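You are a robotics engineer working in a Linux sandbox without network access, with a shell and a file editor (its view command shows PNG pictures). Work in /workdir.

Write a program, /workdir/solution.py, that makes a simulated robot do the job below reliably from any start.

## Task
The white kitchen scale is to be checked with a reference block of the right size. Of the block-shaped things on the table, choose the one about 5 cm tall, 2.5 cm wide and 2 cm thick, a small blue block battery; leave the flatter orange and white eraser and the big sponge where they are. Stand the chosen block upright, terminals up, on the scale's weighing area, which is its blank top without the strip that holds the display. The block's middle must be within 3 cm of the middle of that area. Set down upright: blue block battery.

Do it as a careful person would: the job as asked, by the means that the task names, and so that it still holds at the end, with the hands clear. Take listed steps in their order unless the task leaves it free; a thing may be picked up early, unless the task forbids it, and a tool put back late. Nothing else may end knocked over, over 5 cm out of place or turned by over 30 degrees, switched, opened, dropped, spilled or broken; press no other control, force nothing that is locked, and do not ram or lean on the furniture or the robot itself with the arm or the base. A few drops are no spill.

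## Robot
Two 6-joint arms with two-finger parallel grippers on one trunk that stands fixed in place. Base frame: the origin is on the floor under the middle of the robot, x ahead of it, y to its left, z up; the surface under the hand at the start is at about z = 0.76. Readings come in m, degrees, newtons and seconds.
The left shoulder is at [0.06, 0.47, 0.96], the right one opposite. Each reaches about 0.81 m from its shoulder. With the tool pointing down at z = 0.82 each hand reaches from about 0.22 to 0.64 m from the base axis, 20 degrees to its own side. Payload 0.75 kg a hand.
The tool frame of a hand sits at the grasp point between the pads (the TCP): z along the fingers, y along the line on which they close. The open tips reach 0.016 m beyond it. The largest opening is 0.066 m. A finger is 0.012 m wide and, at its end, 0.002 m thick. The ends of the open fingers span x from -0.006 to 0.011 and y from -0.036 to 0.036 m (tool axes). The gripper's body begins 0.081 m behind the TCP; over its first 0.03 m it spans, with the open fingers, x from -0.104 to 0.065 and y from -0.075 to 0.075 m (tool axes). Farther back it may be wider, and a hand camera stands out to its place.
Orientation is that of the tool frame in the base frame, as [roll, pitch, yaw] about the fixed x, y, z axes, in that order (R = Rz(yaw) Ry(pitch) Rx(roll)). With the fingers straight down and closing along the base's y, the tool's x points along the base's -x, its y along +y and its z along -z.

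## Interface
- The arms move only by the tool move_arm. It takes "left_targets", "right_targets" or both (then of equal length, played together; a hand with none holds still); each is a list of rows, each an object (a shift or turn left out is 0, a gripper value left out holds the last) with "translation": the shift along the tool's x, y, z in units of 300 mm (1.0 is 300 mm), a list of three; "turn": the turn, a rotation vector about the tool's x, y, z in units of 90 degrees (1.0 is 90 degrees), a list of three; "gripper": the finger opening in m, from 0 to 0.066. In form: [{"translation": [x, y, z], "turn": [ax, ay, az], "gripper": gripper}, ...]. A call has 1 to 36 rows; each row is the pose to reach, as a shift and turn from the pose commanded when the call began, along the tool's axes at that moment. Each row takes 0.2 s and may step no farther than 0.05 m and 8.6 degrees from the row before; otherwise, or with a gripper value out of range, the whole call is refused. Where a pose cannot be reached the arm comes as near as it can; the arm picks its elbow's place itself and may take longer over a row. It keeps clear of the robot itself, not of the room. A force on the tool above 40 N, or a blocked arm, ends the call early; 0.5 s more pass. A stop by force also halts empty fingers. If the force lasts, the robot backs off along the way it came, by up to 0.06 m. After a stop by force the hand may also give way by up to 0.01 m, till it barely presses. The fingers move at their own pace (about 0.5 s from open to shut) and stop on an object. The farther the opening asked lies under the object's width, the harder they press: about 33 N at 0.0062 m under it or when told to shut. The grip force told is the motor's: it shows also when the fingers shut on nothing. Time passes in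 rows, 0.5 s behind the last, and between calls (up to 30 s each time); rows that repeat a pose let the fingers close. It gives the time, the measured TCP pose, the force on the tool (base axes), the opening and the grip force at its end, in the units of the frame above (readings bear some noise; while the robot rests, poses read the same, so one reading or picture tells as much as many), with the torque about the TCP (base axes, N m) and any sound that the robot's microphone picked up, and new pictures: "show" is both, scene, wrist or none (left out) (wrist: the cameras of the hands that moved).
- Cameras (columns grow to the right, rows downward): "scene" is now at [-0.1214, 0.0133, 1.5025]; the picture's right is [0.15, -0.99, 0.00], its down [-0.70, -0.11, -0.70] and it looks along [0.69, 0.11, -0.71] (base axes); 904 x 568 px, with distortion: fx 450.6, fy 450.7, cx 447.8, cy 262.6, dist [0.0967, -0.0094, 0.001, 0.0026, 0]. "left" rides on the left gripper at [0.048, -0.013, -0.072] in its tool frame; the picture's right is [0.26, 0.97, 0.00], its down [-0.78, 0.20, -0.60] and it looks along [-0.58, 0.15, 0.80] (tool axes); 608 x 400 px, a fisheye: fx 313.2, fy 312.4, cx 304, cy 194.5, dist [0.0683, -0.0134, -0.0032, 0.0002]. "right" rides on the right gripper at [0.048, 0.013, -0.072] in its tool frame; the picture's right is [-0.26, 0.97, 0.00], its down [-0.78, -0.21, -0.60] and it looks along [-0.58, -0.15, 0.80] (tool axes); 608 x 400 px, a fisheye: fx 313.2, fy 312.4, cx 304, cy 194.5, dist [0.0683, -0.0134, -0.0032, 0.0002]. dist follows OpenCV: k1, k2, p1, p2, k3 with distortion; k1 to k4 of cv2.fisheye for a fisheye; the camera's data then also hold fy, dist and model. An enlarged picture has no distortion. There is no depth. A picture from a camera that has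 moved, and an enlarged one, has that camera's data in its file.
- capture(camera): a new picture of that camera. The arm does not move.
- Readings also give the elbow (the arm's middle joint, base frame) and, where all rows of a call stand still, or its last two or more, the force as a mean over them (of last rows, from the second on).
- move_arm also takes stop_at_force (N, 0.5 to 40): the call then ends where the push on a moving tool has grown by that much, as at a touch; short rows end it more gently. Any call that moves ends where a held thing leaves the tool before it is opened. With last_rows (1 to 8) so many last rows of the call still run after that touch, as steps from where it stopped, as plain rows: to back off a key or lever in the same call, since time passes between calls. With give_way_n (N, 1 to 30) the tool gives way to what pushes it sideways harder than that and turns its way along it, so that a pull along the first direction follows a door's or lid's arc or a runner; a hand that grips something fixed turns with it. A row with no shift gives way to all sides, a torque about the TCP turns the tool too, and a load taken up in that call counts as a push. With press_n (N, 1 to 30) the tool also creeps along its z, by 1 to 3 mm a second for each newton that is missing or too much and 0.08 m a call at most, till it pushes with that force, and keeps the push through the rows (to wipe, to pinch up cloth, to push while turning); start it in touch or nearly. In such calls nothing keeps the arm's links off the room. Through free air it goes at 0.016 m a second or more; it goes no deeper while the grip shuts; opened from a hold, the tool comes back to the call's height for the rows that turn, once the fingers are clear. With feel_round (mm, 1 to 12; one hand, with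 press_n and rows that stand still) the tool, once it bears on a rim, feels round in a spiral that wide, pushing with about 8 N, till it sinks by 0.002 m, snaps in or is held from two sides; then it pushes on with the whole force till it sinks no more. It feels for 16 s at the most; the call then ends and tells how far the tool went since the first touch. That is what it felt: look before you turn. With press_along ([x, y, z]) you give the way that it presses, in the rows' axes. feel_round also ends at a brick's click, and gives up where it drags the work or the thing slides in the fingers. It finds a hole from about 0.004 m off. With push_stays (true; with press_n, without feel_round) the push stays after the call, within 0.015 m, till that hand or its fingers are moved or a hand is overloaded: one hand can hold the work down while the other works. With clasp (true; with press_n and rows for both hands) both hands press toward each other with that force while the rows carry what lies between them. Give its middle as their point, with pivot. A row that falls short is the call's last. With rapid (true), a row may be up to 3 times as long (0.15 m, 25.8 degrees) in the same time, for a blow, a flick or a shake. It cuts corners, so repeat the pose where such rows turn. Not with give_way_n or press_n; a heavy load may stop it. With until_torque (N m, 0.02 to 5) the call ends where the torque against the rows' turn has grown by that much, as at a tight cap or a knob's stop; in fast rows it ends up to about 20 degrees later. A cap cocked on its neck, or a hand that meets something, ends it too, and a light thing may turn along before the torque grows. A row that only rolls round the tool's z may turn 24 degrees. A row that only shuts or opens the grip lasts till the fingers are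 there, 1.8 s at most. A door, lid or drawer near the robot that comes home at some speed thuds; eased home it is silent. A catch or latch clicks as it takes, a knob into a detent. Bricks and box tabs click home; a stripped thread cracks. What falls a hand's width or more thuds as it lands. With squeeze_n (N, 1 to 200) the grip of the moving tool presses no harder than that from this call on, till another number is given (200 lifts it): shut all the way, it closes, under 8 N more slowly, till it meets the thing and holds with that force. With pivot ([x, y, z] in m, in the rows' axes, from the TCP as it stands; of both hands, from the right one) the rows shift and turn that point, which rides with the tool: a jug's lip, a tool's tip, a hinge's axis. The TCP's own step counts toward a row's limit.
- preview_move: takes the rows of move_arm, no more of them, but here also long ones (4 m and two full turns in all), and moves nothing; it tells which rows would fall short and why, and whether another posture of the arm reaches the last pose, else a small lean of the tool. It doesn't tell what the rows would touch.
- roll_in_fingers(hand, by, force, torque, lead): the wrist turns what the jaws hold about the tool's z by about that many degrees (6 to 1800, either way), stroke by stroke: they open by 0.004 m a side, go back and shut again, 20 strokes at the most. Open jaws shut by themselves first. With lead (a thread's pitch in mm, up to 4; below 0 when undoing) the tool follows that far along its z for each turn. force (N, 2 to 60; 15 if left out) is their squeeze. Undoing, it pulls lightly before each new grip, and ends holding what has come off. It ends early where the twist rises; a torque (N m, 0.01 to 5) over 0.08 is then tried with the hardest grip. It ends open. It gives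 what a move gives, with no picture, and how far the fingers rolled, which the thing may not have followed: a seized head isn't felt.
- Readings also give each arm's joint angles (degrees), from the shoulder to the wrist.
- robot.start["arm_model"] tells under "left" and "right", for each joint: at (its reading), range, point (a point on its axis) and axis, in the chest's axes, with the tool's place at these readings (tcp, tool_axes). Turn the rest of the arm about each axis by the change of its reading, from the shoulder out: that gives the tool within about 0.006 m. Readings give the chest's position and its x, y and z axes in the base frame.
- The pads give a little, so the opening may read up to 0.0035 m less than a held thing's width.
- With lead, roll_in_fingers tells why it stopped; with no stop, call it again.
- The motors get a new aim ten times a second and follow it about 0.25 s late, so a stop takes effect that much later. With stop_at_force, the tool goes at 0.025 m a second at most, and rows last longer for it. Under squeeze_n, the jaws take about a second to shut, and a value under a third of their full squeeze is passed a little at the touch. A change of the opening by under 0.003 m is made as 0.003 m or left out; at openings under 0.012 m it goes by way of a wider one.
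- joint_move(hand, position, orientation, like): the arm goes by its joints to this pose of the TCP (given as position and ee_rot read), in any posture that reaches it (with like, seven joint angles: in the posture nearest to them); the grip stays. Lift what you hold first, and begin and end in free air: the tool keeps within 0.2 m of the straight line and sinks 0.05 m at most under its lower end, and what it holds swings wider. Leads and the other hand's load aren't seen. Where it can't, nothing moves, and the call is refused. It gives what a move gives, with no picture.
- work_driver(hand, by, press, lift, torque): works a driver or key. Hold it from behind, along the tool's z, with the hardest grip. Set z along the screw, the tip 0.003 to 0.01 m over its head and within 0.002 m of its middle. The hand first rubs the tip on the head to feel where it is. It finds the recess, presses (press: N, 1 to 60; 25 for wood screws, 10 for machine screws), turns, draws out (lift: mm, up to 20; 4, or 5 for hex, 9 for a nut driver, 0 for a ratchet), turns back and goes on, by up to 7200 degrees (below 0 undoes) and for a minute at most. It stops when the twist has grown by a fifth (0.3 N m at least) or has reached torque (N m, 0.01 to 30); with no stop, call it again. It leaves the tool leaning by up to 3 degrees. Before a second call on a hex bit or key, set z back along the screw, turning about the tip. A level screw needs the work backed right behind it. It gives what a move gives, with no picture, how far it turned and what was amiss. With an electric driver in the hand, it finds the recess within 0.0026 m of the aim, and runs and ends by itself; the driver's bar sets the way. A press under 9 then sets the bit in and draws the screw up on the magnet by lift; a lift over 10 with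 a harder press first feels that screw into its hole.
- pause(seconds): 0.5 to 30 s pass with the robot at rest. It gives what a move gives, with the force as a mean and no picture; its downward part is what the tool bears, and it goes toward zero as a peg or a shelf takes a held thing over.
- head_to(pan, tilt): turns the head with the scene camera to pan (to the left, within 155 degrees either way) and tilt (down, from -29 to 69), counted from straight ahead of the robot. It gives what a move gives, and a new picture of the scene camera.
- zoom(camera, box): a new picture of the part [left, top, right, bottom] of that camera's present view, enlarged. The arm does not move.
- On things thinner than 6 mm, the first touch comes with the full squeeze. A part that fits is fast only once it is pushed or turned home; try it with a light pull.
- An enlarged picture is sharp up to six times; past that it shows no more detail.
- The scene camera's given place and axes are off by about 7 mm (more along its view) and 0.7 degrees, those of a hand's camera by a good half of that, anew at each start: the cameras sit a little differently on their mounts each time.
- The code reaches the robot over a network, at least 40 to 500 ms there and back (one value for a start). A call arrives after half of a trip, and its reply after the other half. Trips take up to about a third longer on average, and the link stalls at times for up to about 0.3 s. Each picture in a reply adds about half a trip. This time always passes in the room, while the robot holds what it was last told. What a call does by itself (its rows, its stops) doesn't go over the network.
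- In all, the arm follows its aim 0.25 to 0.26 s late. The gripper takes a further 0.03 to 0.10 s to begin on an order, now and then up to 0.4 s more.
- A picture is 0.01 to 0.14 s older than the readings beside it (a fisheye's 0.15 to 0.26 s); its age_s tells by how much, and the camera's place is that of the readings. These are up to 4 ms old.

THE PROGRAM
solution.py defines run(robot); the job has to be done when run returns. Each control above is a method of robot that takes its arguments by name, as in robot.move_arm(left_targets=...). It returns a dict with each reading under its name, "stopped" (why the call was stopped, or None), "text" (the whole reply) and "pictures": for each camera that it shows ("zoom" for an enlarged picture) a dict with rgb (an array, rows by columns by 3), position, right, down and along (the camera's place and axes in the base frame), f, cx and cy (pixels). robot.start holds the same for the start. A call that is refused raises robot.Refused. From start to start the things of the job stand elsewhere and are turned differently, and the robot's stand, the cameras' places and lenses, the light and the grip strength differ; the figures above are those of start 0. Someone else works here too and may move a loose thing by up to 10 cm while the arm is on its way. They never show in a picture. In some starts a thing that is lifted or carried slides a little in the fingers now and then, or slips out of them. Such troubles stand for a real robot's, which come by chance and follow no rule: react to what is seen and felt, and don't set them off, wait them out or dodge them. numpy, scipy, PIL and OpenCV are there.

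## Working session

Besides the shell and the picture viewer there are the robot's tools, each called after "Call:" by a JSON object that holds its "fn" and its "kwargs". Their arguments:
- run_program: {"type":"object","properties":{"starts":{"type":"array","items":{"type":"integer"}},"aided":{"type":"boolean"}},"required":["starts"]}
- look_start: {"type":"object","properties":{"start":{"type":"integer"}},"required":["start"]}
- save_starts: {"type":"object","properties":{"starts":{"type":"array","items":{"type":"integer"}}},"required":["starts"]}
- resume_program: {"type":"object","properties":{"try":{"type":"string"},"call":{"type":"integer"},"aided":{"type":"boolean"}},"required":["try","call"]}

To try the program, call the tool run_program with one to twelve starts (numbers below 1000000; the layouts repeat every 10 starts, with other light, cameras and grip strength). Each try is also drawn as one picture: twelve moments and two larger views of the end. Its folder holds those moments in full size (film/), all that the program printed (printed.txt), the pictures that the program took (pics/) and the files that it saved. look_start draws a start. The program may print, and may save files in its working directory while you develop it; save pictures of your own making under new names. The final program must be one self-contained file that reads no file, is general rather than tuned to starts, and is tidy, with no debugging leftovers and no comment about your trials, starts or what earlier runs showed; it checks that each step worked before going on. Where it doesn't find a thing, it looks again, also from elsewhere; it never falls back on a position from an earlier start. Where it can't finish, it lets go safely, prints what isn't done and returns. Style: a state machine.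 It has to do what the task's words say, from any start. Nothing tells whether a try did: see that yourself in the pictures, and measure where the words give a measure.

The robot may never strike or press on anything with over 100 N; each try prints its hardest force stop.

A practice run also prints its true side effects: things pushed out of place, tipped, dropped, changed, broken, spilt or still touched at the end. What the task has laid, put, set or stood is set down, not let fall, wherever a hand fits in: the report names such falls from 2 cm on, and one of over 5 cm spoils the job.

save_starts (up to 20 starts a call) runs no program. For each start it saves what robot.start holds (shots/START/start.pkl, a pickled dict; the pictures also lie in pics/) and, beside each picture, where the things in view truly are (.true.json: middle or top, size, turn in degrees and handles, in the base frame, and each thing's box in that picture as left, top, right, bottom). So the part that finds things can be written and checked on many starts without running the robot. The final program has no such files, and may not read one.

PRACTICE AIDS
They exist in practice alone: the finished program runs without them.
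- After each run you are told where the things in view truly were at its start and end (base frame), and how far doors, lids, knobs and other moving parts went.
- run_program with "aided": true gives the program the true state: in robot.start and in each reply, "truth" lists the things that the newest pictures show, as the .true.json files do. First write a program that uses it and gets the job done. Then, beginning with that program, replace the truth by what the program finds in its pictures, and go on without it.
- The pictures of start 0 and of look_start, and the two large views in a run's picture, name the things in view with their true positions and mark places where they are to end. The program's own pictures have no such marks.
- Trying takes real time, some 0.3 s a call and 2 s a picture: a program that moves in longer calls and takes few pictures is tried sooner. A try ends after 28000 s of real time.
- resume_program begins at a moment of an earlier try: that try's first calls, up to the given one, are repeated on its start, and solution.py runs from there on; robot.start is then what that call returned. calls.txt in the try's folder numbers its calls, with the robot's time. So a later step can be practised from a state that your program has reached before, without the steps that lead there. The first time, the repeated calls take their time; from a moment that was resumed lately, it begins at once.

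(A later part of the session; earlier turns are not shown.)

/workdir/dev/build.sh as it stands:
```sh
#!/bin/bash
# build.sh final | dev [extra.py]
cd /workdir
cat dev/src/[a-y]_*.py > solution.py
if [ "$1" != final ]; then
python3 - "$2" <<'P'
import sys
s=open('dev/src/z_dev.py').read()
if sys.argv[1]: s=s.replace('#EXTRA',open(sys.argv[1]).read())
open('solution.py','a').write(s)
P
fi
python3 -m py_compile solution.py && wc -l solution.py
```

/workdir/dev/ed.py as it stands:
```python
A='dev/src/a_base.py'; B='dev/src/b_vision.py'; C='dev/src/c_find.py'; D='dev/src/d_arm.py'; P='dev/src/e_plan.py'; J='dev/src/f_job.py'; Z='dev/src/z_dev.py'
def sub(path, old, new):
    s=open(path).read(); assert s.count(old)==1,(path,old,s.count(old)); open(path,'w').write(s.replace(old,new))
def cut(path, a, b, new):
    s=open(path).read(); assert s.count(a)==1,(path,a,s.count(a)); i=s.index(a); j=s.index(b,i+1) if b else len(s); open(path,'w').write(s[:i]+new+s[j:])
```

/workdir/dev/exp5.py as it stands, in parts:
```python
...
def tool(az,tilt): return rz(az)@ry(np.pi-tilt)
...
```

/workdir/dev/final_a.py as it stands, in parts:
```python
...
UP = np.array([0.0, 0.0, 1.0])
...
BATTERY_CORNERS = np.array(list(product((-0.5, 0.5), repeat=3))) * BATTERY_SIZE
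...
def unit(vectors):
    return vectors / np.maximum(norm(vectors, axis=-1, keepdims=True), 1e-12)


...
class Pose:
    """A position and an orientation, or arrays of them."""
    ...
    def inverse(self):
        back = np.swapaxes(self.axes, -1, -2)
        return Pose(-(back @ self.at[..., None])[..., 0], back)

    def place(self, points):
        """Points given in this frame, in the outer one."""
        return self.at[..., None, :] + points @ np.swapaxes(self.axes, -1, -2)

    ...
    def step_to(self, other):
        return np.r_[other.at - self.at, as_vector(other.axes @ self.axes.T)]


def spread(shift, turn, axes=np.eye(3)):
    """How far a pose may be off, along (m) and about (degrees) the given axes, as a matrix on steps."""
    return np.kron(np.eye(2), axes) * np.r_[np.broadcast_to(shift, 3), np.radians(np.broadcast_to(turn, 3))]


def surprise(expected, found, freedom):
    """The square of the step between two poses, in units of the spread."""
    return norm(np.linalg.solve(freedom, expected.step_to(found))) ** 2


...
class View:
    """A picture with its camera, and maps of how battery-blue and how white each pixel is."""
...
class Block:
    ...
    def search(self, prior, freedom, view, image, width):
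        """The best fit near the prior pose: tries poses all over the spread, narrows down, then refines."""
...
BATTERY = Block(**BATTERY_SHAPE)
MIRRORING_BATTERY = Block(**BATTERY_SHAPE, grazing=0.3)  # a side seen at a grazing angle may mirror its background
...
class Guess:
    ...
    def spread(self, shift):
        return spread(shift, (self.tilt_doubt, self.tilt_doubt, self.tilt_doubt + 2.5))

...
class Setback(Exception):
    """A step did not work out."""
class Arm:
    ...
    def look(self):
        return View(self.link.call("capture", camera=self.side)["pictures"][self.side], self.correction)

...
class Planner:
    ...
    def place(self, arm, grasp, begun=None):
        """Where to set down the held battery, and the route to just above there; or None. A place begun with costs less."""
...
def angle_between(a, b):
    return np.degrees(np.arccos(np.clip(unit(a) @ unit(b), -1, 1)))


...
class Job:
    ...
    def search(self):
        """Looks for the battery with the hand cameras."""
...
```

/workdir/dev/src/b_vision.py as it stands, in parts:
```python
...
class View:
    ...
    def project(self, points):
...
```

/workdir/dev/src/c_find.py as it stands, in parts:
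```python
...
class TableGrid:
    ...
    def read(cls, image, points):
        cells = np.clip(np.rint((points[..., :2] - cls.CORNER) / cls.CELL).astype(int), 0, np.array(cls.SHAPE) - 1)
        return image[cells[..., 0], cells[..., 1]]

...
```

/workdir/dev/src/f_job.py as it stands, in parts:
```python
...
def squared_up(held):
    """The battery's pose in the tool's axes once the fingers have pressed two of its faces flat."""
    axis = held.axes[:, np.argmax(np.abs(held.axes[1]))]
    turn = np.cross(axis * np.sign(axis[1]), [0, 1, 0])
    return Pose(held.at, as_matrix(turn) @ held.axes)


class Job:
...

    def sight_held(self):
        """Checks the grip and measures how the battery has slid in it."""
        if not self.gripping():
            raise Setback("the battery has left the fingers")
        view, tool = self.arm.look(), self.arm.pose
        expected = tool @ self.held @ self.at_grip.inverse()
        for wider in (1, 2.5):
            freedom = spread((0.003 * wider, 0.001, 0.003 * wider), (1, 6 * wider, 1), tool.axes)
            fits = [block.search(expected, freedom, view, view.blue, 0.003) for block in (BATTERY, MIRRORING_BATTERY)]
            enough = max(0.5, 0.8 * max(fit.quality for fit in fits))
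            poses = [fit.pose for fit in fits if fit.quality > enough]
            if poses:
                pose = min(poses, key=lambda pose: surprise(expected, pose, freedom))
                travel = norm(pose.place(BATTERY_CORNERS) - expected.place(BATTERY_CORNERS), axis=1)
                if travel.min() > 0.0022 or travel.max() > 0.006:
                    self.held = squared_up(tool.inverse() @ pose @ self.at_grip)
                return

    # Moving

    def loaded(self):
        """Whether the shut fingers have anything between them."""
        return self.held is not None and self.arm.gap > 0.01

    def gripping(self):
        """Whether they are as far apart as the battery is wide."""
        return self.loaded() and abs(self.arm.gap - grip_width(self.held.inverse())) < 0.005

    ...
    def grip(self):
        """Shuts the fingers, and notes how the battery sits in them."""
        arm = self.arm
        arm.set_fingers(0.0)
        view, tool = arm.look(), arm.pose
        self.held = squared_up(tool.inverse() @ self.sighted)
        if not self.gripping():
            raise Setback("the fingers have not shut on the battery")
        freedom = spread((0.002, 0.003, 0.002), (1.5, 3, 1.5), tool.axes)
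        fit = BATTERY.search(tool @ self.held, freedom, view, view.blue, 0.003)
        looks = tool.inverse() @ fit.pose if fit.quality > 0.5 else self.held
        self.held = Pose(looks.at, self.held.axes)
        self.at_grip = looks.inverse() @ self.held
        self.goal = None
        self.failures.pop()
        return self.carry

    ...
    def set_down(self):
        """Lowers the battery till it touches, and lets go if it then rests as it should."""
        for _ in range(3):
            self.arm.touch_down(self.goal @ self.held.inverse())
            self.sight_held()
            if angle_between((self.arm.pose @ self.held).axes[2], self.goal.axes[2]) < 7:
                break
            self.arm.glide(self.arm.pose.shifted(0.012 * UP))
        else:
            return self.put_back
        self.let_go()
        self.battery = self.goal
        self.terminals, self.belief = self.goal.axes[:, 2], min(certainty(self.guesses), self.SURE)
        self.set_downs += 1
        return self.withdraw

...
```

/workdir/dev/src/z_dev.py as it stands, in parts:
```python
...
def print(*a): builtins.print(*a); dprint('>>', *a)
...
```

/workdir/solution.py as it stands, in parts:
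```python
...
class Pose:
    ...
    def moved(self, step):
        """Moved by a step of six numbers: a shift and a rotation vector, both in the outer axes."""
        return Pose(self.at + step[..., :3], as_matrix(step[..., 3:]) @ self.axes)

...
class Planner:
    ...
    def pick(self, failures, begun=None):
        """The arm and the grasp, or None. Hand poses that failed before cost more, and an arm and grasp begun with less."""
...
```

View /workdir/dev/s222b.png

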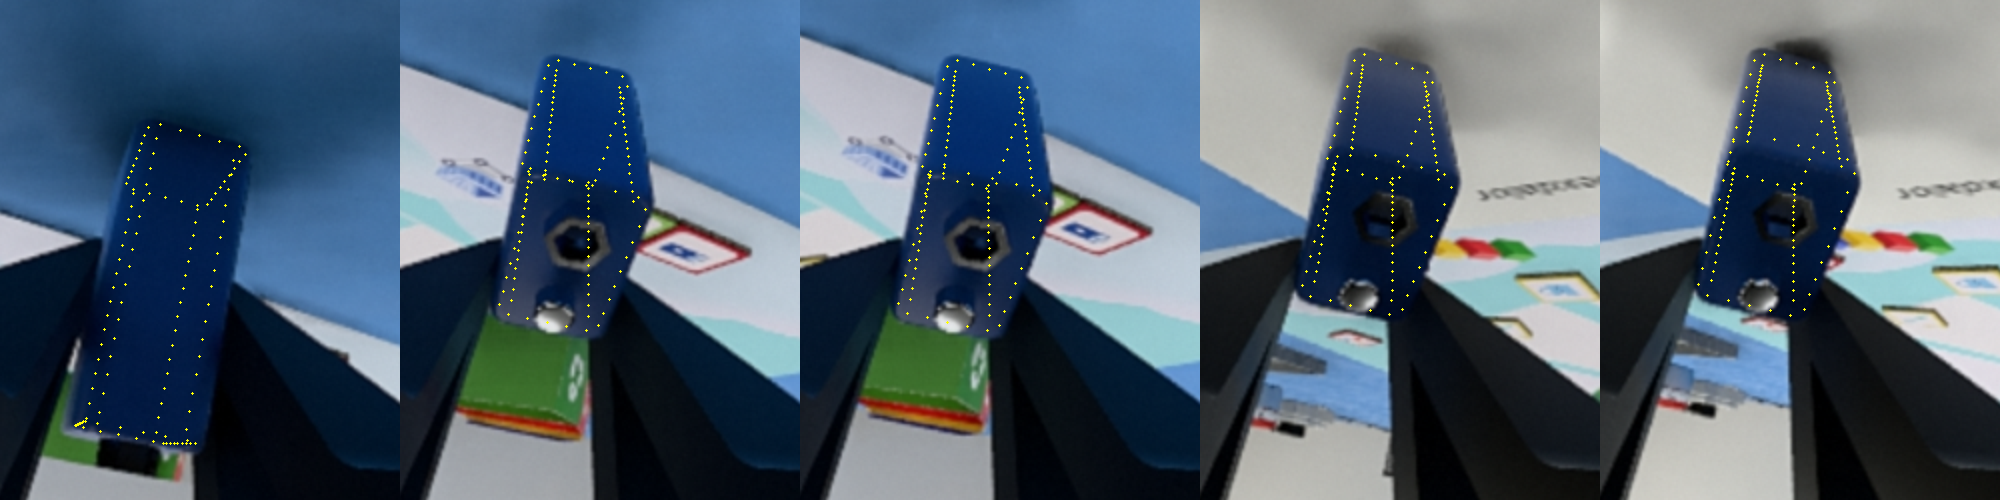

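```bash
cd /workdir; cat > dev/t31.py <<'E'
import os; os.environ['OMP_NUM_THREADS']='1'
import sys, json, time, numpy as np, cv2
sys.path.insert(0,'dev')
from final_a import *
from PIL import Image
np.set_printoptions(precision=1,suppress=True)
def load(n,d='runs/024_start222/pics/'):
    j=json.load(open(d+n+'.json')); j['rgb']=np.array(Image.open(d+n+'.png').convert('RGB')); return j
def ortho(m): u,_,vt=np.linalg.svd(m); return u@vt
camtool=Pose(np.array([0.048,-0.013,-0.072]), ortho(np.array([[0.26,0.97,0],[-0.78,0.2,-0.6],[-0.58,0.15,0.8]]).T))
held=None
for n in ['024_left','027_left','031_left','036_left','048_left']:
    view=View(load(n)); tool=view.camera@camtool.inverse(); tool=Pose(tool.at,ortho(tool.axes))
    if held is None:
        y=tool.axes[:,1]; z=unit(UP-y*(UP@y)); base=tool.inverse()@Pose(tool.at,np.column_stack([np.cross(y,z),y,z]))
        base=Pose(np.array([.0015,-.001,.0115]),base.axes)
        held=tool.inverse()@BATTERY.search(tool@base,spread(0.002,2),view,view.blue,0.003).pose; first=held; continue
    expected=tool@held
    for wider in (1,2.5):
        freedom = spread((0.003 * wider, 0.001, 0.003 * wider), (1, 6 * wider, 1), tool.axes)
        t=time.process_time()
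        fits = [block.search(expected, freedom, view, view.blue, 0.003) for block in (BATTERY, MIRRORING_BATTERY)]
        for f in fits:
            s=first.step_to(tool.inverse()@f.pose); print(n,wider,'q %.2f'%f.quality,s[:3]*1e3,np.degrees(s[3:]),'%.2fs'%(time.process_time()-t))
        enough = max(0.5, 0.8 * max(fit.quality for fit in fits))
        poses = [fit.pose for fit in fits if fit.quality > enough]
        if poses:
            pose = min(poses, key=lambda pose: surprise(expected, pose, freedom))
            travel = norm(pose.place(BATTERY_CORNERS) - expected.place(BATTERY_CORNERS), axis=1)
            if travel.min() > 0.0022 or travel.max() > 0.006: held=tool.inverse()@pose; print('  updated')
            break
E
time python3 dev/t31.py; nproc; ls runs/*/fits.pkl | wc -l; ls runs | cut -c1-3 | uniq -c
```

```text
027_left 1 q 0.52 [ 8.4 -1.   1.8] [ 0.4  1.9 -0.3] 0.88s
027_left 1 q 0.56 [ 8.7 -1.8  1.6] [ 0.2  0.7 -0.6] 0.88s
  updated
031_left 1 q 0.53 [ 8.6 -1.1  2.2] [ 0.5  2.4 -0.8] 0.84s
031_left 1 q 0.56 [ 8.8 -2.   2.1] [ 0.6  1.  -0.8] 0.84s
036_left 1 q 0.52 [ 9.7 -0.8  1.9] [ 0.2  2.4 -0.5] 0.88s
036_left 1 q 0.52 [ 9.5 -1.7  2.4] [ 0.1  3.  -0.2] 0.88s
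048_left 1 q 0.54 [ 9.6 -0.8  2. ] [ 0.1  2.4 -0.4] 0.98s
048_left 1 q 0.54 [ 9.7 -1.6  2.1] [ 0.1  3.  -0.2] 0.99s
2
68
      1 002
      1 003
      3 004
      3 005
      4 006
     10 007
      1 008
      2 009
      1 010
      4 011
      6 012
      4 013
      6 014
      6 015
      5 018
     10 019
      8 020
      6 021
      4 022
      6 023
     10 024
real	0m5.584s
user	0m5.243s
sys	0m0.363s
```

```bash
cd /workdir; cat > dev/held_data.py <<'E'
import os; os.environ['OMP_NUM_THREADS']='1'
import glob,pickle,numpy as np
out=[]
for f in sorted(glob.glob('runs/*/fits.pkl')):
    d=os.path.dirname(f)
    try: F=pickle.load(open(f,'rb')); L=pickle.load(open(d+'/log.pkl','rb'))
    except Exception as e: print(d,e); continue
    seen=set()
    for e in F:
        if len(e)!=11: break
        tag,kind,k,cat,cax,pat,pax,fat,fax,s,m=e
        if kind!='bat' or tag not in('carry','set_down','grip','lift','put_back') or k in seen: continue
        r=L[k][3]; side=[n for n in r.get('pictures',{}) if n in('left','right')]
        if not side: continue
        seen.add(k)
        tb=[o for o in r.get('truth',[]) if o['name']=='block battery']
        out.append(dict(run=d[5:],tag=tag,k=k,side=side[0],pic=r['pictures'][side[0]],cam=(cat,cax),prior=(pat,pax),fit=(fat,fax),q=s*m,truth=tb[0] if tb else None))
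pickle.dump(out,open('dev/held.pkl','wb'))
print(len(out), sum(o['truth'] is not None for o in out))
import collections
print(collections.Counter(o['run'][:3] for o in out))
for t in ('grip','carry','set_down'):
    print(t,np.round(np.percentile([o['q'] for o in out if o['tag']==t],[0,2,5,10,25,50,75,100]),2))
print([o['truth'] for o in out if o['truth']][0])
E
python3 dev/held_data.py
```

```text
682 682
Counter({'011': 165, '014': 156, '019': 60, '013': 50, '023': 49, '012': 44, '015': 39, '020': 32, '018': 30, '021': 22, '009': 19, '022': 16})
grip [0.07 0.56 0.64 0.71 0.78 0.88 0.96 1.  ]
carry [0.02 0.68 0.74 0.76 0.8  0.83 0.92 1.  ]
set_down [0.01 0.66 0.69 0.71 0.78 0.89 0.95 1.  ]
{'name': 'block battery', 'centre': [0.379, 0.098, 0.784], 'size': [0.026, 0.018, 0.048], 'yaw': -36.0, 'tilt': 0, 'foot_top_z': [0.76, 0.808]}
```

```bash
cd /workdir; cat > dev/t32.py <<'E'
import os; os.environ['OMP_NUM_THREADS']='1'; os.environ['OPENBLAS_NUM_THREADS']='1'
import sys, pickle, numpy as np, cv2
cv2.setNumThreads(1)
sys.path.insert(0,'dev')
from final_a import *
from multiprocessing import Pool
def ortho(m): u,_,vt=np.linalg.svd(m); return u@vt
CT={'left':Pose(np.array([0.048,-0.013,-0.072]), ortho(np.array([[0.26,0.97,0],[-0.78,0.2,-0.6],[-0.58,0.15,0.8]]).T)),
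    'right':Pose(np.array([0.048,0.013,-0.072]), ortho(np.array([[-0.26,0.97,0],[-0.78,-0.21,-0.6],[-0.58,-0.15,0.8]]).T))}
H=[o for o in pickle.load(open('dev/held.pkl','rb')) if o['tag']!='grip']
def setup(o):
    v=View(o['pic']); v.camera=Pose(*o['cam']); tool=v.camera@CT[o['side']].inverse(); tool=Pose(tool.at,ortho(tool.axes))
    return v,tool,Pose(o['prior'][0],ortho(o['prior'][1]))
def one(i):
    v,tool,ex=setup(H[i]); res=[]
    for w in (1,2.5,4.5):
        fr=spread((0.003*w,0.001,0.003*w),(1,6*w,1),tool.axes)
        for b in (BATTERY,MIRRORING_BATTERY):
            f=b.search(ex,fr,v,v.blue,0.003); s=(tool.inverse()@ex).step_to(tool.inverse()@f.pose)
            res.append(np.r_[f.quality,s[:3]*1e3,np.degrees(s[3:]),angle_between(f.pose.axes[:,2],UP)])
    return res
if __name__=='__main__':
    with Pool(2) as p: R=np.array(p.map(one,range(len(H)),4))
    np.save('dev/held_res.npy',R); print(R.shape)
E
time python3 dev/t32.py
```

```text
Still running in the background as job /tmp/bash_jobs.1000/61213cf8808e (pid 6956).
```

```bash
cd /workdir; cat /tmp/bash_jobs.1000/61213cf8808e/std*; cat > dev/t33.py <<'E'
import sys; sys.path.insert(0,'dev')
from t32 import *
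R=np.load('dev/held_res.npy')
Q=R[:,:,0].reshape(-1,3,2).max(2)
print('narrow q pct',np.round(np.percentile(Q[:,0],[0,2,5,10,25,50,75]),2))
gain=Q[:,1:].max(1)-Q[:,0]
print('gain pct',np.round(np.percentile(gain,[50,75,90,95,98,100]),2))
np.set_printoptions(precision=1,suppress=True,linewidth=200)
for i in np.flatnonzero((gain>0.07)|(Q[:,0]<0.7)):
    o=H[i]; s=''
    for w in range(3):
        r=R[i,2*w+R[i,2*w:2*w+2,0].argmax()]
        s+=f' | {r[0]:.2f} x{r[1]:5.1f} z{r[3]:5.1f} r{r[5]:4.0f} t{min(r[7],180-r[7]):3.0f}'
    print(i,o['run'],o['tag'][:3],o['k'],'T',o['truth']['tilt'],s)
E
python3 dev/t33.py
```

```text
real	10m53.234s
user	19m18.787s
sys	1m35.433s
(436, 6, 8)
narrow q pct [0.01 0.75 0.8  0.82 0.86 0.91 0.97]
gain pct [0.   0.01 0.03 0.04 0.07 0.65]
166 012_start11 set 32 T 1  | 0.90 x  0.7 z -1.8 r  -1 t  2 | 0.97 x  1.2 z -3.2 r  -2 t  3 | 1.00 x  1.3 z -3.4 r  -3 t  3
196 013_start0 car 78 T 1  | 0.63 x -0.4 z  0.0 r  -3 t  4 | 0.85 x  3.0 z -4.0 r  -6 t  7 | 0.85 x  3.1 z -4.1 r  -6 t  8
197 013_start0 car 81 T 2  | 0.65 x -0.5 z  0.3 r  -2 t  2 | 0.85 x  3.0 z -4.0 r  -6 t  6 | 0.85 x  3.1 z -4.2 r  -6 t  6
198 013_start0 set 93 T 3  | 0.67 x  1.0 z -0.4 r   1 t  1 | 0.85 x  3.0 z -3.9 r  -5 t  6 | 0.85 x  3.1 z -4.3 r  -6 t  7
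350 019_start29 car 233 T 9  | 0.78 x  0.7 z -1.5 r   2 t  3 | 0.85 x  2.7 z -0.6 r   8 t  9 | 0.85 x  3.1 z  1.7 r  12 t 13
370 020_start35 car 19 T 0  | 0.91 x  0.3 z -1.0 r  -2 t  3 | 0.98 x  0.8 z -2.7 r  -5 t  5 | 0.98 x  0.9 z -2.9 r  -5 t  6
382 021_start43 car 20 T 0  | 0.91 x  0.9 z -0.1 r   2 t  3 | 0.99 x  2.4 z  0.4 r   6 t  7 | 0.99 x  2.9 z  0.5 r   8 t  9
419 023_start64 car 63 T 90  | 0.12 x  0.1 z  0.1 r   0 t 89 | 0.12 x -4.2 z -4.8 r  -3 t 88 | 0.11 x 13.6 z-41.5 r  24 t 65
420 023_start64 car 66 T 90  | 0.02 x  0.1 z -0.0 r   0 t 90 | 0.06 x  6.4 z  2.9 r  -6 t 84 | 0.23 x 14.5 z-45.5 r  -8 t 82
421 023_start64 set 74 T 90  | 0.01 x -0.2 z  0.0 r  -0 t 90 | 0.07 x  6.5 z  2.5 r  -5 t 85 | 0.23 x 15.4 z-48.2 r -10 t 80
425 023_start67 car 22 T 22  | 0.79 x  9.1 z  3.7 r -19 t 19 | 0.89 x  9.8 z  4.3 r -22 t 23 | 0.89 x 10.2 z  3.7 r -23 t 24
432 023_start68 car 20 T 53  | 0.35 x  3.6 z  1.3 r   2 t  1 | 0.46 x  7.4 z-16.5 r  18 t 17 | 1.00 x 16.4 z  6.8 r -53 t 54
```

```bash
cd /workdir; python3 dev/sum.py 023 64 68 67; grep -n "fit bat\|fit mir\|^\[\|>>" runs/023_start68/out.txt | cut -c1-220 | sed -n 1,30p; cat > dev/t34.py <<'E'
import sys; sys.path.insert(0,'dev')
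from t32 import *
from PIL import Image, ImageDraw
idx=[196,350,419,420,421,425,432]
M=Image.new('RGB',(456*4,300*2))
for n,i in enumerate(idx):
    v,tool,ex=setup(H[i]); im=Image.fromarray(v.picture['rgb']); d=ImageDraw.Draw(im)
    for p in v.project(ex.place(BATTERY.points)): d.point(tuple(p),fill=(255,255,0))
    d.text((5,5),str(i),fill=(255,0,0)); M.paste(im.crop((76,0,532,300)),((n%4)*456,(n//4)*300))
M.save('dev/a.png')
E
python3 dev/t34.py
```

```text
== 023_start64
  judge 5.8 [356, 126, 783] x-10 z[-0.0, -0.0, 1.0] T[0.365, 0.121, 0.784] y-11.0 t0
  grip right [60, 72, 38, 16, 42, -26] tilt 30 cam-low w 26 at [0. 0. 3.] 0.0254 [0.364, 0.121, 0.784] y-10.0 t1
   >> Setback in carry: stopped in row 5 (right hand): the held thing left the tool; the commanded pose is now the measured one
  judge 42.5 [342, 103, 768] x-11 z[-0.2, -0.98, -0.0] T[0.35, 0.095, 0.769] y-12.0 t90
  grip right [60, 63, 58, 17, 30, 152] tilt 30 mount-low w 26 at [ 0.  12.1 10. ] 0.0254 [0.351, 0.096, 0.769] y-12.0 t90
   STAGED drop at edge -3 T[0.403, 0.093, 0.773] y-61.0 t90
   >> Setback in carry: staged
  judge 86.0 [392, 100, 773] x66 z[0.6, -0.8, -0.0] T[0.403, 0.093, 0.773] y-61.0 t90
  grip left [-47, 57, 63, 2, 58, 6] tilt 0 mount-low w 17 at [-5.  0.  3.] 0.0166 [0.413, 0.107, 0.774] y-142.0 t90
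   [-47, 50, 73, 2, 55, -76] touch want 783 got 785 6 steps Fz [4, 8, 9, 10, 5] T[0.391, 0.113, 0.773] y-53.0 t90
  judge 153.8 [380, 117, 773] x133 z[0.87, 0.5, -0.0] T[0.391, 0.113, 0.773] y-150.0 t90
  grip left [-33, 67, 56, -37, 83, 131] tilt 45 cam-low w 17 at [-7.1  0.  10.1] 0.0164 [0.389, 0.115, 0.773] y-57.0 t90
   [-60, 66, 48, 46, 39, 113] touch want 814 got 818 8 steps Fz [4, 5, 8, 10, 5] T[0.491, -0.049, 0.804] y-20.0 t7
  judge 209.3 [482, -40, 801] x-19 z[-0.0, -0.0, 1.0] T[0.493, -0.05, 0.802] y-20.0 t0
   >> Done: the battery stands 3 mm from the middle of the weighing area.
   surv judg plan cali plan appr line clos grip carr reco with surv judg plan appr line clos grip carr carr reco with surv judg plan cali plan appr line clos grip carr carr set_ with surv judg plan appr line clos grip carr carr set_ with surv judg fini
== 023_start67
  judge 5.4 [507, 217, 783] x-19 z[-0.0, 0.0, 1.0] T[0.506, 0.204, 0.784] y-19.0 t0
  grip left [-17, 62, 61, -41, 70, 114] tilt 38 cam-low w 26 at [0. 0. 3.] 0.0255 [0.506, 0.204, 0.784] y-20.0 t0
   [-28, 61, 51, -16, 82, 127] touch want 791 got 794 8 steps Fz [3, 8, 8, 10, 3] T[0.48, 0.183, 0.785] y-62.0 t4
  judge 72.7 [481, 195, 783] x-61 z[0.0, -0.0, 1.0] T[0.479, 0.182, 0.784] y-62.0 t0
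  grip left [-46, 54, 78, 52, 51, -108] tilt 37 cam-low w 26 at [0. 0. 3.] 0.0255 [0.481, 0.179, 0.784] y-63.0 t0
   STAGED drop at edge +7 T[0.453, 0.029, 0.773] y-133.0 t90
   >> Setback in carry: staged
  judge 109.6 [455, 39, 773] x-32 z[0.57, 0.82, -0.0] T[0.453, 0.029, 0.773] y-133.0 t90
  grip left [-35, 77, 32, -39, 78, -78] tilt 38 mount-low w 17 at [7.9 0.  9.1] 0.0163 [0.453, 0.028, 0.773] y139.0 t90
   [-66, 69, 44, 58, 44, -80] touch want 811 got 807 11 steps Fz [5, 6, 8, 10, 4] T[0.437, -0.103, 0.802] y160.0 t1
  judge 158.5 [441, -92, 801] x159 z[-0.0, -0.0, 1.0] T[0.437, -0.103, 0.802] y160.0 t0
   >> Done: the battery stands 3 mm from the middle of the weighing area.
   surv judg plan cali plan appr line clos grip carr carr set_ with surv judg plan appr line clos grip carr carr reco with surv judg plan appr line clos grip carr carr set_ with surv judg fini
== 023_start68
  judge 5.9 [476, 194, 783] x155 z[-0.01, -0.0, 1.0] T[0.494, 0.203, 0.784] y155.0 t0
  grip left [-19, 59, 66, -41, 65, 117] tilt 37 cam-low w 26 at [0. 0. 3.] 0.0254 [0.494, 0.203, 0.784] y155.0 t0
   >> Setback in carry: stopped in row 9 (left hand): the held thing left the tool; the commanded pose is now the measured one
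  judge 48.5 [512, 124, 768] x-142 z[-0.61, 0.79, 0.0] T[0.529, 0.132, 0.769] y-142.0 t90
  grip left [-32, 53, 77, -26, 22, -139] tilt 30 mount-low w 26 at [ 0.  12.1 10. ] 0.0254 [0.531, 0.132, 0.769] y-142.0 t91
   [-70, 72, 45, 67, 60, -104] touch want 817 got 828 6 steps Fz [9, 10, 9, 7, 2] T[0.442, -0.054, 0.802] y90.0 t1
  judge 104.3 [425, -58, 801] x87 z[-0.01, 0.01, 1.0] T[0.441, -0.054, 0.802] y90.0 t0
   >> Done: the battery stands 4 mm from the middle of the weighing area.
   surv judg plan cali plan appr line clos grip carr carr reco with surv judg plan appr line clos grip carr carr set_ with surv judg fini
2:[survey] t=5.9 cpu=3.1 left q=[-11, -5, 103, 0, 84, 0] gap=0.066 bat=None T[0.494, 0.203, 0.784] y155.0 t0
3:[judge] t=5.9 cpu=0.0 left q=[-11, -5, 103, 0, 84, 0] gap=0.066 bat=[476, 194, 783] x155 z[-0.01, -0.0, 1.0] T[0.494, 0.203, 0.784] y155.0 t0
5:[plan] t=5.9 cpu=0.4 left q=[-11, -5, 103, 0, 84, 0] gap=0.066 bat=[476, 194, 783] x155 z[-0.01, -0.0, 1.0] T[0.494, 0.203, 0.784] y155.0 t0
9:[calibrate] t=13.6 cpu=1.5 left q=[-56, 17, 88, 0, 55, 0] gap=0.066 bat=[476, 194, 783] x155 z[-0.01, -0.0, 1.0] T[0.494, 0.203, 0.784] y155.0 t0
10:[plan] t=13.6 cpu=0.3 left q=[-56, 17, 88, 0, 55, 0] gap=0.066 bat=[476, 194, 783] x155 z[-0.01, -0.0, 1.0] T[0.494, 0.203, 0.784] y155.0 t0
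13:     fit bat d=[ 3.2  0.2 -1. ] [-0.2  0.1 -0.4] seen 1.00 m 0.94 -> [479, 194, 782] x155 z[-0.0, 0.0, 1.0] T[0.494, 0.203, 0.784] y155.0 t0
14:     fit bat d=[ 4.4 -5.   4.5] [-0.5 -0.  -0.1] seen 1.00 m 0.21 -> [492, 193, 773] x104 z[-0.97, -0.24, 0.0] T[0.494, 0.203, 0.784] y155.0 t0
16:[approach] t=21.7 cpu=1.6 left q=[-15, 53, 66, -38, 71, 115] gap=0.066 bat=[476, 194, 783] x155 z[-0.01, -0.0, 1.0] T[0.494, 0.203, 0.784] y155.0 t0
19:     fit bat d=[0.2 0.5 0.7] [-0.   0.2 -0.6] seen 1.00 m 0.96 -> [477, 194, 783] x154 z[0.0, -0.0, 1.0] T[0.494, 0.203, 0.784] y155.0 t0
20:[line_up] t=24.7 cpu=0.5 left q=[-16, 56, 66, -38, 70, 115] gap=0.066 bat=[476, 194, 783] x155 z[-0.01, -0.0, 1.0] T[0.494, 0.203, 0.784] y155.0 t0
22:     fit bat d=[0.5 0.4 0.2] [ 0.   0.1 -0.8] seen 1.00 m 0.97 -> [477, 195, 783] x153 z[0.0, -0.0, 1.0] T[0.494, 0.203, 0.784] y155.0 t0
23:[close_in] t=27.9 cpu=0.4 left q=[-19, 59, 66, -40, 65, 116] gap=0.062 bat=[476, 194, 783] x155 z[-0.01, -0.0, 1.0] T[0.494, 0.203, 0.784] y155.0 t0
24:     fit bat d=[ 0.3 -0.1  0.3] [-1.2  0.8 -1.2] seen 1.00 m 0.98 -> [478, 195, 784] x153 z[0.01, 0.02, 1.0] T[0.494, 0.203, 0.784] y155.0 t0
25:[grip] t=29.6 cpu=0.5 left q=[-19, 59, 66, -41, 65, 117] gap=0.0254 bat=[476, 194, 783] x155 z[-0.01, -0.0, 1.0] T[0.494, 0.203, 0.784] y155.0 t0
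27:     fit bat d=[ 0.5  2.9 -2.5] [ 2.  -0.5  0.1] seen 1.00 m 0.33 -> [478, 198, 815] x153 z[0.0, -0.02, 1.0] T[0.498, 0.213, 0.801] y156.0 t53
28:     fit mir d=[ 0.1  2.3 -3.2] [ 1.8 -0.4  0.2] seen 1.00 m 0.35 -> [477, 197, 814] x153 z[0.0, -0.02, 1.0] 
29:     fit bat d=[ 6.6 14.4  8.8] [16.1 -7.5  0.1] seen 1.00 m 0.46 -> [484, 210, 826] x153 z[-0.12, -0.26, 0.96] T[0.498, 0.213, 0.801] y156.0 t53
30:     fit mir d=[-2.1 -1.7 -6.8] [ 1.7 -0.4  0.2] seen 1.00 m 0.42 -> [475, 193, 811] x153 z[0.0, -0.02, 1.0] 
31:[carry] t=32.2 cpu=3.0 left q=[-19, 56, 66, -39, 68, 114] gap=0.0252 bat=[476, 194, 783] x155 z[-0.01, -0.0, 1.0] T[0.499, 0.212, 0.802] y156.0 t53
34:[carry] t=38.2 cpu=0.0 left q=[-32, 61, 55, -38, 60, 93] gap=0.0 bat=[476, 194, 783] x155 z[-0.01, -0.0, 1.0] T[0.529, 0.132, 0.769] y-142.0 t90
36:>> Setback in carry: stopped in row 9 (left hand): the held thing left the tool; the commanded pose is now the measured one
37:[recover] t=38.2 cpu=0.0 left q=[-32, 61, 55, -38, 60, 93] gap=0.0 bat=[476, 194, 783] x155 z[-0.01, -0.0, 1.0] T[0.529, 0.132, 0.769] y-142.0 t90
39:[withdraw] t=40.3 cpu=0.0 left q=[-29, 54, 56, -37, 65, 92] gap=0.0 bat=[476, 194, 783] x155 z[-0.01, -0.0, 1.0] T[0.529, 0.132, 0.769] y-142.0 t90
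42:[survey] t=48.5 cpu=6.5 left q=[-11, -5, 103, 0, 83, 0] gap=0.066 bat=None T[0.529, 0.132, 0.769] y-142.0 t90
43:[judge] t=48.5 cpu=0.0 left q=[-11, -5, 103, 0, 83, 0] gap=0.066 bat=[512, 124, 768] x-142 z[-0.61, 0.79, 0.0] T[0.529, 0.132, 0.769] y-142.0 t90
45:[plan] t=48.5 cpu=0.1 left q=[-11, -5, 103, 0, 83, 0] gap=0.066 bat=[512, 124, 768] x-142 z[-0.61, 0.79, 0.0] T[0.529, 0.132, 0.769] y-142.0 t90
48:     fit bat d=[ 5.5  1.2 -7.8] [ 0.   0.1 -1. ] seen 1.00 m 0.96 -> [517, 125, 761] x37 z[-0.59, 0.8, 0.0] T[0.529, 0.132, 0.769] y-142.0 t90
49:     fit bat d=[ 9.2 10.4 -4.2] [-0.1  0.   1.2] seen 1.00 m 0.51 -> [518, 132, 769] x-131 z[-0.61, 0.79, -0.0] T[0.529, 0.132, 0.769] y-142.0 t90
51:[approach] t=62.8 cpu=1.4 left q=[-32, 41, 87, -22, 25, -143] gap=0.066 bat=[512, 124, 768] x-142 z[-0.61, 0.79, 0.0] T[0.529, 0.132, 0.769] y-142.0 t90
54:     fit bat d=[-0.3  1.2  4.2] [ 0.1 -0.1  0.5] seen 1.00 m 1.00 -> [514, 124, 771] x-143 z[-0.6, 0.8, -0.01] T[0.529, 0.132, 0.769] y-142.0 t90
```

View /workdir/dev/a.png

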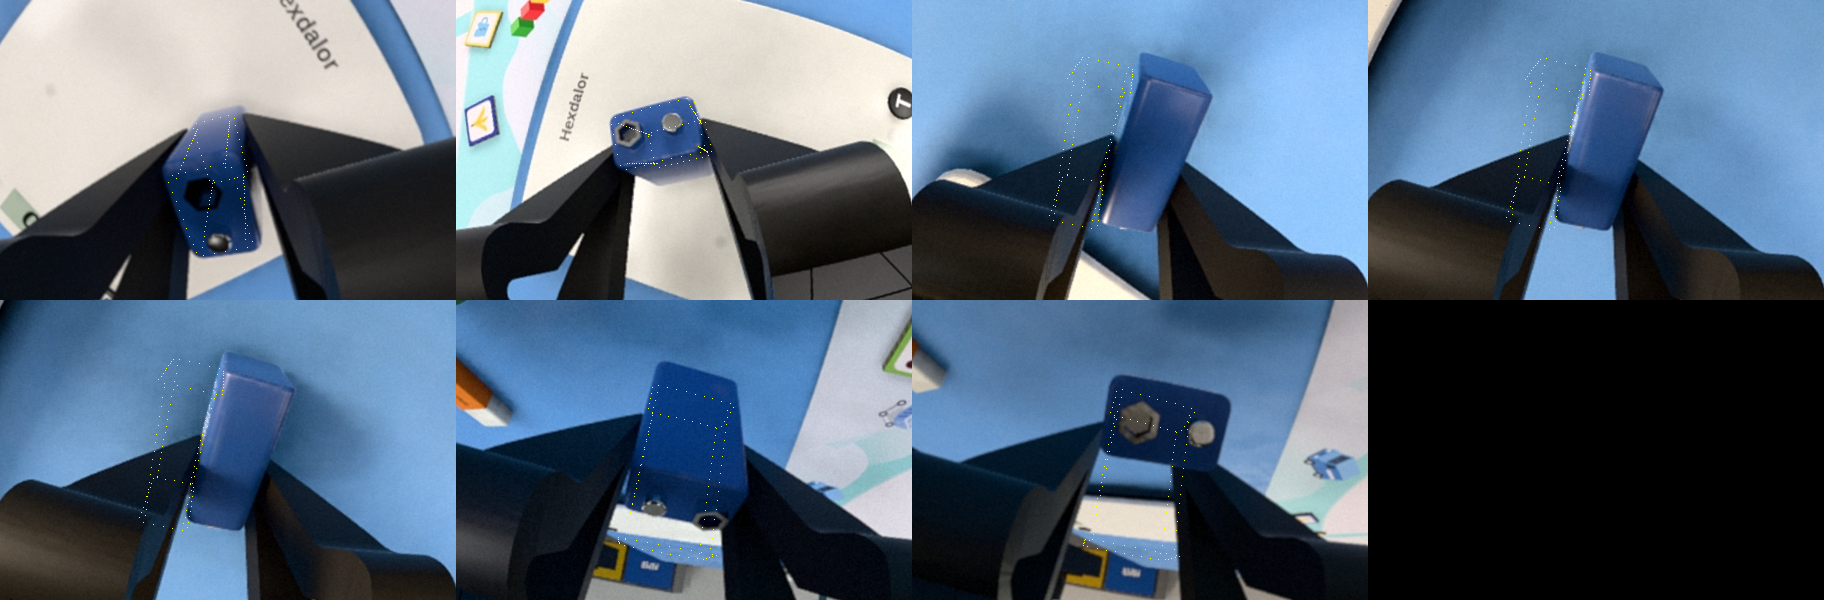

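```bash
cd /workdir; grep -n "not between the fingers" runs/023_start64/solution.py; cat > dev/t35.py <<'E'
import sys; sys.path.insert(0,'dev')
from t32 import *
R=np.load('dev/held_res.npy')
good=[i for i in range(len(H)) if R[i,:2,0].max()>0.75 and H[i]['run'][:3]>='015']
rng=np.random.default_rng(1); pick=rng.choice(good,150)
def trial(n):
    i=pick[n]; rng=np.random.default_rng(n); v,tool,ex=setup(H[i])
    r=R[i,R[i,:2,0].argmax()]; true=(tool.inverse()@ex).moved(np.r_[r[1:4]/1e3,np.radians(r[4:7])])
    ang=rng.choice([-1,1])*rng.uniform(0,60); a=rng.uniform(0,2*np.pi); d=rng.uniform(0,0.022)
    prior=true.moved(np.r_[d*np.cos(a),0,d*np.sin(a),0,np.radians(ang),0]); res=[]
    for w in (1,2.5,4.5):
        fr=spread((0.003*w,0.001,0.003*w),(1,6*w,1),tool.axes)
        for b in (BATTERY,MIRRORING_BATTERY):
            f=b.search(tool@prior,fr,v,v.blue,0.003); s=true.step_to(tool.inverse()@f.pose)
            res.append([f.quality,norm(s[:3])*1e3,np.degrees(norm(s[3:])),surprise(tool@prior,f.pose,spread((0.003,0.001,0.003),(1,6,1),tool.axes)),ang,d*1e3,i])
    return res
if __name__=='__main__':
    with Pool(2) as p: S=np.array(p.map(trial,range(len(pick)),3))
    np.save('dev/held_sim.npy',S)
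E
time python3 dev/t35.py; cat > dev/t36.py <<'E'
import numpy as np
S=np.load('dev/held_sim.npy')
def rule(s,thr,share,widths=3,old=False):
    for w in range(widths):
        f=s[2*w:2*w+2] if old else s[:2*w+2]
        if f[:,0].max()>thr: break
    ok=f[f[:,0]>max(0.5,share*f[:,0].max())]
    if not len(ok): return np.array([0,s[0,5],abs(s[0,4])]),w
    return ok[ok[:,3].argmin()][:3],w
for name,a in [('old',(0.5,0.8,2,True))]+[(f'{t} {sh}',(t,sh)) for t in (0.7,0.75,0.8,0.85,0.9,2) for sh in (0.8,0.9)]:
    E=np.array([rule(s,*a)[0] for s in S]); print(name,'turn err >7:',(E[:,2]>7).sum(),'>12:',(E[:,2]>12).sum(),'>20:',(E[:,2]>20).sum(),'shift>8mm',(E[:,1]>8).sum(),'of',len(S))
np.set_printoptions(precision=2,suppress=True,linewidth=200)
for s in S:
    e,w=rule(s,0.85,0.9)
    if e[2]>10: print(s[0,4:],w,e,s[:,0],s[:,2].round())
E
python3 dev/t36.py
```

```text
1264:            raise Setback("the battery is not between the fingers")
old turn err >7: 103 >12: 86 >20: 72 shift>8mm 34 of 150
0.7 0.8 turn err >7: 74 >12: 55 >20: 39 shift>8mm 11 of 150
0.7 0.9 turn err >7: 65 >12: 48 >20: 35 shift>8mm 6 of 150
0.75 0.8 turn err >7: 62 >12: 40 >20: 24 shift>8mm 8 of 150
0.75 0.9 turn err >7: 51 >12: 30 >20: 17 shift>8mm 5 of 150
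0.8 0.8 turn err >7: 60 >12: 33 >20: 18 shift>8mm 7 of 150
0.8 0.9 turn err >7: 45 >12: 20 >20: 8 shift>8mm 3 of 150
0.85 0.8 turn err >7: 61 >12: 32 >20: 15 shift>8mm 7 of 150
0.85 0.9 turn err >7: 40 >12: 14 >20: 6 shift>8mm 2 of 150
0.9 0.8 turn err >7: 60 >12: 31 >20: 15 shift>8mm 7 of 150
0.9 0.9 turn err >7: 39 >12: 12 >20: 5 shift>8mm 2 of 150
2 0.8 turn err >7: 60 >12: 31 >20: 15 shift>8mm 8 of 150
2 0.9 turn err >7: 41 >12: 12 >20: 6 shift>8mm 2 of 150
[ 17.91   2.02 395.  ] 0 [ 0.87  3.55 12.31] [0.66 0.87 0.77 0.89 0.76 0.89] [12. 12. 27.  4.  3.  3.]
[-36.35   1.96 395.  ] 1 [ 0.88  4.11 12.72] [0.5  0.45 0.75 0.88 0.77 0.89] [36. 34.  4. 13.  3.  0.]
[ 11.96  14.37 407.  ] 0 [ 0.96  6.22 15.32] [0.53 0.96 0.8  1.   0.8  1.  ] [17. 15.  5.  8.  5.  4.]
[ 14.06  15.68 349.  ] 0 [ 0.86  8.78 23.29] [0.77 0.86 0.78 0.86 0.78 0.86] [23. 23. 10. 20.  9. 22.]
[-25.75  13.04 300.  ] 1 [ 0.87  3.91 10.82] [0.74 0.8  0.93 0.87 0.94 0.94] [26. 19.  1. 11.  1.  1.]
[ 41.6    1.31 284.  ] 0 [ 1.    4.35 12.41] [1.   0.8  1.   0.96 1.   0.96] [12. 31. 12. 21. 12. 18.]
[-26.33  15.34 291.  ] 1 [ 0.83  7.12 20.57] [0.46 0.68 0.87 0.83 0.89 0.91] [26. 28. 10. 21.  5.  9.]
[ -1.01  15.94 391.  ] 1 [ 1.    4.17 11.11] [0.46 0.82 1.   1.   0.99 1.  ] [12.  9. 21. 11. 10. 12.]
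[-28.1    7.49 305.  ] 1 [ 0.85  2.37 11.45] [0.68 0.7  0.85 0.87 0.85 0.87] [31. 23. 11.  8.  6.  4.]
[ 49.56   8.3  430.  ] 1 [ 0.92  2.16 12.01] [0.7  0.66 0.92 0.58 0.92 0.8 ] [45. 46. 12. 57.  2. 85.]
[-59.54  11.12 299.  ] 2 [ 0.74  0.29 39.2 ] [0.65 0.63 0.71 0.41 0.8  0.74] [54. 58. 87. 68. 13. 39.]
[ 41.57  13.73 349.  ] 0 [ 0.86 13.41 36.19] [0.78 0.86 0.77 0.86 0.78 0.86] [24. 36. 10. 28.  9. 21.]
[ 31.65  13.96 422.  ] 1 [ 0.93  4.96 11.51] [0.43 0.46 0.91 0.93 0.91 0.85] [25. 18.  1. 12.  0.  0.]
[-33.07   7.36 350.  ] 1 [ 0.93  4.69 15.62] [0.62 0.76 0.75 0.93 0.79 0.82] [20. 20.  3. 16.  3.  3.]
[ 42.19  15.16 333.  ] 1 [ 1.    4.24 12.  ] [0.34 0.34 1.   1.   1.   1.  ] [48. 48.  7. 12. 10.  9.]
[ 44.03  10.78 290.  ] 1 [ 0.81  0.7  39.74] [0.8  0.8  0.81 0.9  0.9  0.89] [43. 43. 40. 16.  7. 32.]
[-35.16   6.54 396.  ] 1 [ 0.91  4.76 13.6 ] [0.43 0.49 0.71 0.91 0.69 0.95] [35. 33.  1. 14.  2.  2.]
[-56.25   4.74 328.  ] 1 [ 0.82  6.39 48.18] [0.56 0.82 0.85 0.86 0.89 0.98] [48. 48. 12. 48.  6.  2.]
[ 12.58  20.02 390.  ] 1 [ 0.99  4.9  10.37] [0.75 0.54 0.99 1.   1.   1.  ] [ 6. 13. 10. 12. 11. 11.]
[ 14.03  19.64 407.  ] 1 [ 0.88  7.15 15.58] [0.5  0.41 0.8  0.88 0.8  1.  ] [ 6. 14.  5. 16.  5.  5.]
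[ 22.74   7.47 401.  ] 0 [ 0.91  6.31 11.32] [0.91 0.68 0.94 1.   0.89 1.  ] [11. 20.  7.  1.  5.  2.]
real	3m33.272s
user	6m26.400s
sys	0m29.463s
```

```bash
cd /workdir; cat > dev/t37.py <<'E'
import sys; sys.path.insert(0,'dev')
from t32 import *
R=np.load('dev/held_res.npy')
sur=((R[:,:,1:7]/[3,1,3,1,6,1])**2).sum(-1)
T=np.array([o['truth']['tilt'] for o in H]); T=np.minimum(T,180-T)
def rule(i,thr,share,widths=3,old=False):
    for w in range(widths):
        ks=np.arange(2*w,2*w+2) if old else np.arange(2*w+2)
        if R[i,ks,0].max()>thr: break
    ks=ks[R[i,ks,0]>max(0.5,share*R[i,ks,0].max())]
    return (ks[sur[i,ks].argmin()] if len(ks) else 0),w
base=None
for name,a in [('old',(0.5,0.8,2,True))]+[(f'{t} {sh}',(t,sh)) for t in (0.8,0.85,0.9) for sh in (0.8,0.85,0.9,0.95)]:
    K=np.array([rule(i,*a) for i in range(len(H))]); r=R[np.arange(len(H)),K[:,0]]
    e=np.abs(np.minimum(r[:,7],180-r[:,7])-T)
    if base is None: base=r
    ch=np.abs(r[:,5]-base[:,5])
    print(name,'widened',(K[:,1]>0).sum(),'tilt err mean %.2f'%e.mean(),'>5:',(e>5).sum(),'>8:',(e>8).sum(),'>12:',(e>12).sum(),'| changed >3:',(ch>3).sum(),'>7:',(ch>7).sum())
    if name=='0.85 0.9':
        for i in np.flatnonzero((ch>3)|(e>8)): print('    ',i,H[i]['run'],'T',T[i],'old',base[i,[0,5,7]].round(1),'new',r[i,[0,5,7]].round(1),K[i])
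E
python3 dev/t37.py
```

```text
old widened 4 tilt err mean 1.41 >5: 11 >8: 2 >12: 1 | changed >3: 0 >7: 0
0.8 0.8 widened 22 tilt err mean 1.31 >5: 10 >8: 1 >12: 0 | changed >3: 3 >7: 1
0.8 0.85 widened 22 tilt err mean 1.35 >5: 13 >8: 2 >12: 0 | changed >3: 11 >7: 1
0.8 0.9 widened 22 tilt err mean 1.36 >5: 14 >8: 2 >12: 0 | changed >3: 16 >7: 1
0.8 0.95 widened 22 tilt err mean 1.37 >5: 12 >8: 1 >12: 0 | changed >3: 20 >7: 2
0.85 0.8 widened 92 tilt err mean 1.30 >5: 10 >8: 1 >12: 0 | changed >3: 3 >7: 1
0.85 0.85 widened 92 tilt err mean 1.35 >5: 13 >8: 2 >12: 0 | changed >3: 11 >7: 1
0.85 0.9 widened 92 tilt err mean 1.35 >5: 14 >8: 2 >12: 0 | changed >3: 16 >7: 1
     161 011_start9 T 1 old [ 0.8 -1.3  1.1] new [ 0.9 -5.2  3.7] [1 0]
     196 013_start0 T 1 old [ 0.5 -0.8  2.5] new [ 0.9 -5.7  7.2] [3 1]
     197 013_start0 T 2 old [ 0.7 -1.7  2.3] new [ 0.9 -5.5  6. ] [3 1]
     198 013_start0 T 3 old [0.7 1.5 1.3] new [ 0.9 -5.3  5.8] [3 1]
     299 018_start14 T 90 old [ 0.7 -3.4 86.5] new [ 0.9 -9.4 80.5] [0 0]
     317 019_start22 T 2 old [0.8 0.5 0.8] new [ 0.9 -2.7  3.2] [1 0]
     326 019_start25 T 1 old [0.8 1.8 2.3] new [ 0.9 -1.6  1.1] [1 0]
     337 019_start29 T 7 old [0.8 4.3 3.9] new [0.9 0.8 1.5] [1 0]
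     338 019_start29 T 7 old [0.8 1.8 5.8] new [ 1.  -3.9  1.8] [1 0]
     350 019_start29 T 9 old [ 0.8 -0.7  0.2] new [ 0.8 -0.7  0.2] [0 2]
     351 019_start29 T 8 old [0.6 0.6 2.3] new [ 0.8 -4.   2.4] [0 2]
     384 021_start43 T 1 old [0.8 1.  2.8] new [ 0.9 -3.1  1.5] [0 0]
     395 022_start51 T 90 old [ 0.7 -3.4 93.2] new [ 0.9  1.  88.8] [1 0]
     398 022_start52 T 6 old [ 0.8 -4.3  4.4] new [ 1.  -9.   9.1] [1 0]
     399 022_start52 T 8 old [ 0.8 -4.3  5.8] new [ 1.  -8.9 10.4] [1 0]
     425 023_start67 T 22 old [  0.8 -18.5  19.4] new [  0.9 -21.9  22.7] [3 1]
     432 023_start68 T 53 old [0.3 2.1 1.4] new [  1.  -52.8  53.7] [5 2]
0.85 0.95 widened 92 tilt err mean 1.39 >5: 12 >8: 1 >12: 0 | changed >3: 22 >7: 2
0.9 0.8 widened 195 tilt err mean 1.30 >5: 10 >8: 1 >12: 0 | changed >3: 3 >7: 1
0.9 0.85 widened 195 tilt err mean 1.32 >5: 12 >8: 1 >12: 0 | changed >3: 12 >7: 1
0.9 0.9 widened 195 tilt err mean 1.34 >5: 13 >8: 1 >12: 0 | changed >3: 16 >7: 1
0.9 0.95 widened 195 tilt err mean 1.37 >5: 11 >8: 0 >12: 0 | changed >3: 23 >7: 2
```

```bash
cd /workdir; python3 - <<'E'
exec(open('dev/ed.py').read())
cut(J,'    def sight_held(self):','    # Moving','''    def sight_held(self):
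        """Checks the grip and measures how the battery has slid in it, looking wider while its outline fits poorly."""
        if not self.gripping():
            raise Setback("the battery has left the fingers")
        view, tool = self.arm.look(), self.arm.pose
        expected = tool @ self.held @ self.at_grip.inverse()
        freedoms = [spread((0.003 * wider, 0.001, 0.003 * wider), (1, 6 * wider, 1), tool.axes) for wider in (1, 2.5, 4.5)]
        fits = []
        for freedom in freedoms:
            fits += [block.search(expected, freedom, view, view.blue, 0.003) for block in (BATTERY, MIRRORING_BATTERY)]
            best = max(fit.quality for fit in fits)
            if best > 0.88:
                break
        poses = [fit.pose for fit in fits if fit.quality > max(0.5, 0.9 * best)]
        pose = min(poses, key=lambda pose: surprise(expected, pose, freedoms[0]), default=expected)
        travel = norm(pose.place(BATTERY_CORNERS) - expected.place(BATTERY_CORNERS), axis=1)
        if travel.min() > 0.0022 or travel.max() > 0.006:
            self.held = squared_up(tool.inverse() @ pose @ self.at_grip)

''')
sub(J,'''            if angle_between((self.arm.pose @ self.held).axes[2], self.goal.axes[2]) < 7:
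                break
''','''            lean = angle_between((self.arm.pose @ self.held).axes[2], self.goal.axes[2])
            if lean < 7:
                break
            if lean > 15:
                raise Setback("the battery has turned in the fingers")
''')
sub(J,'''        self.held = squared_up(tool.inverse() @ self.sighted)
''','''        between = squared_up(tool.inverse() @ self.sighted)
        self.held = Pose(between.at * [1, 0, 1], between.axes)  # the fingers have centred it
''')
E
dev/build.sh dev; awk 'length>124' dev/src/[a-y]_*.py
```

```text
1460 solution.py
```

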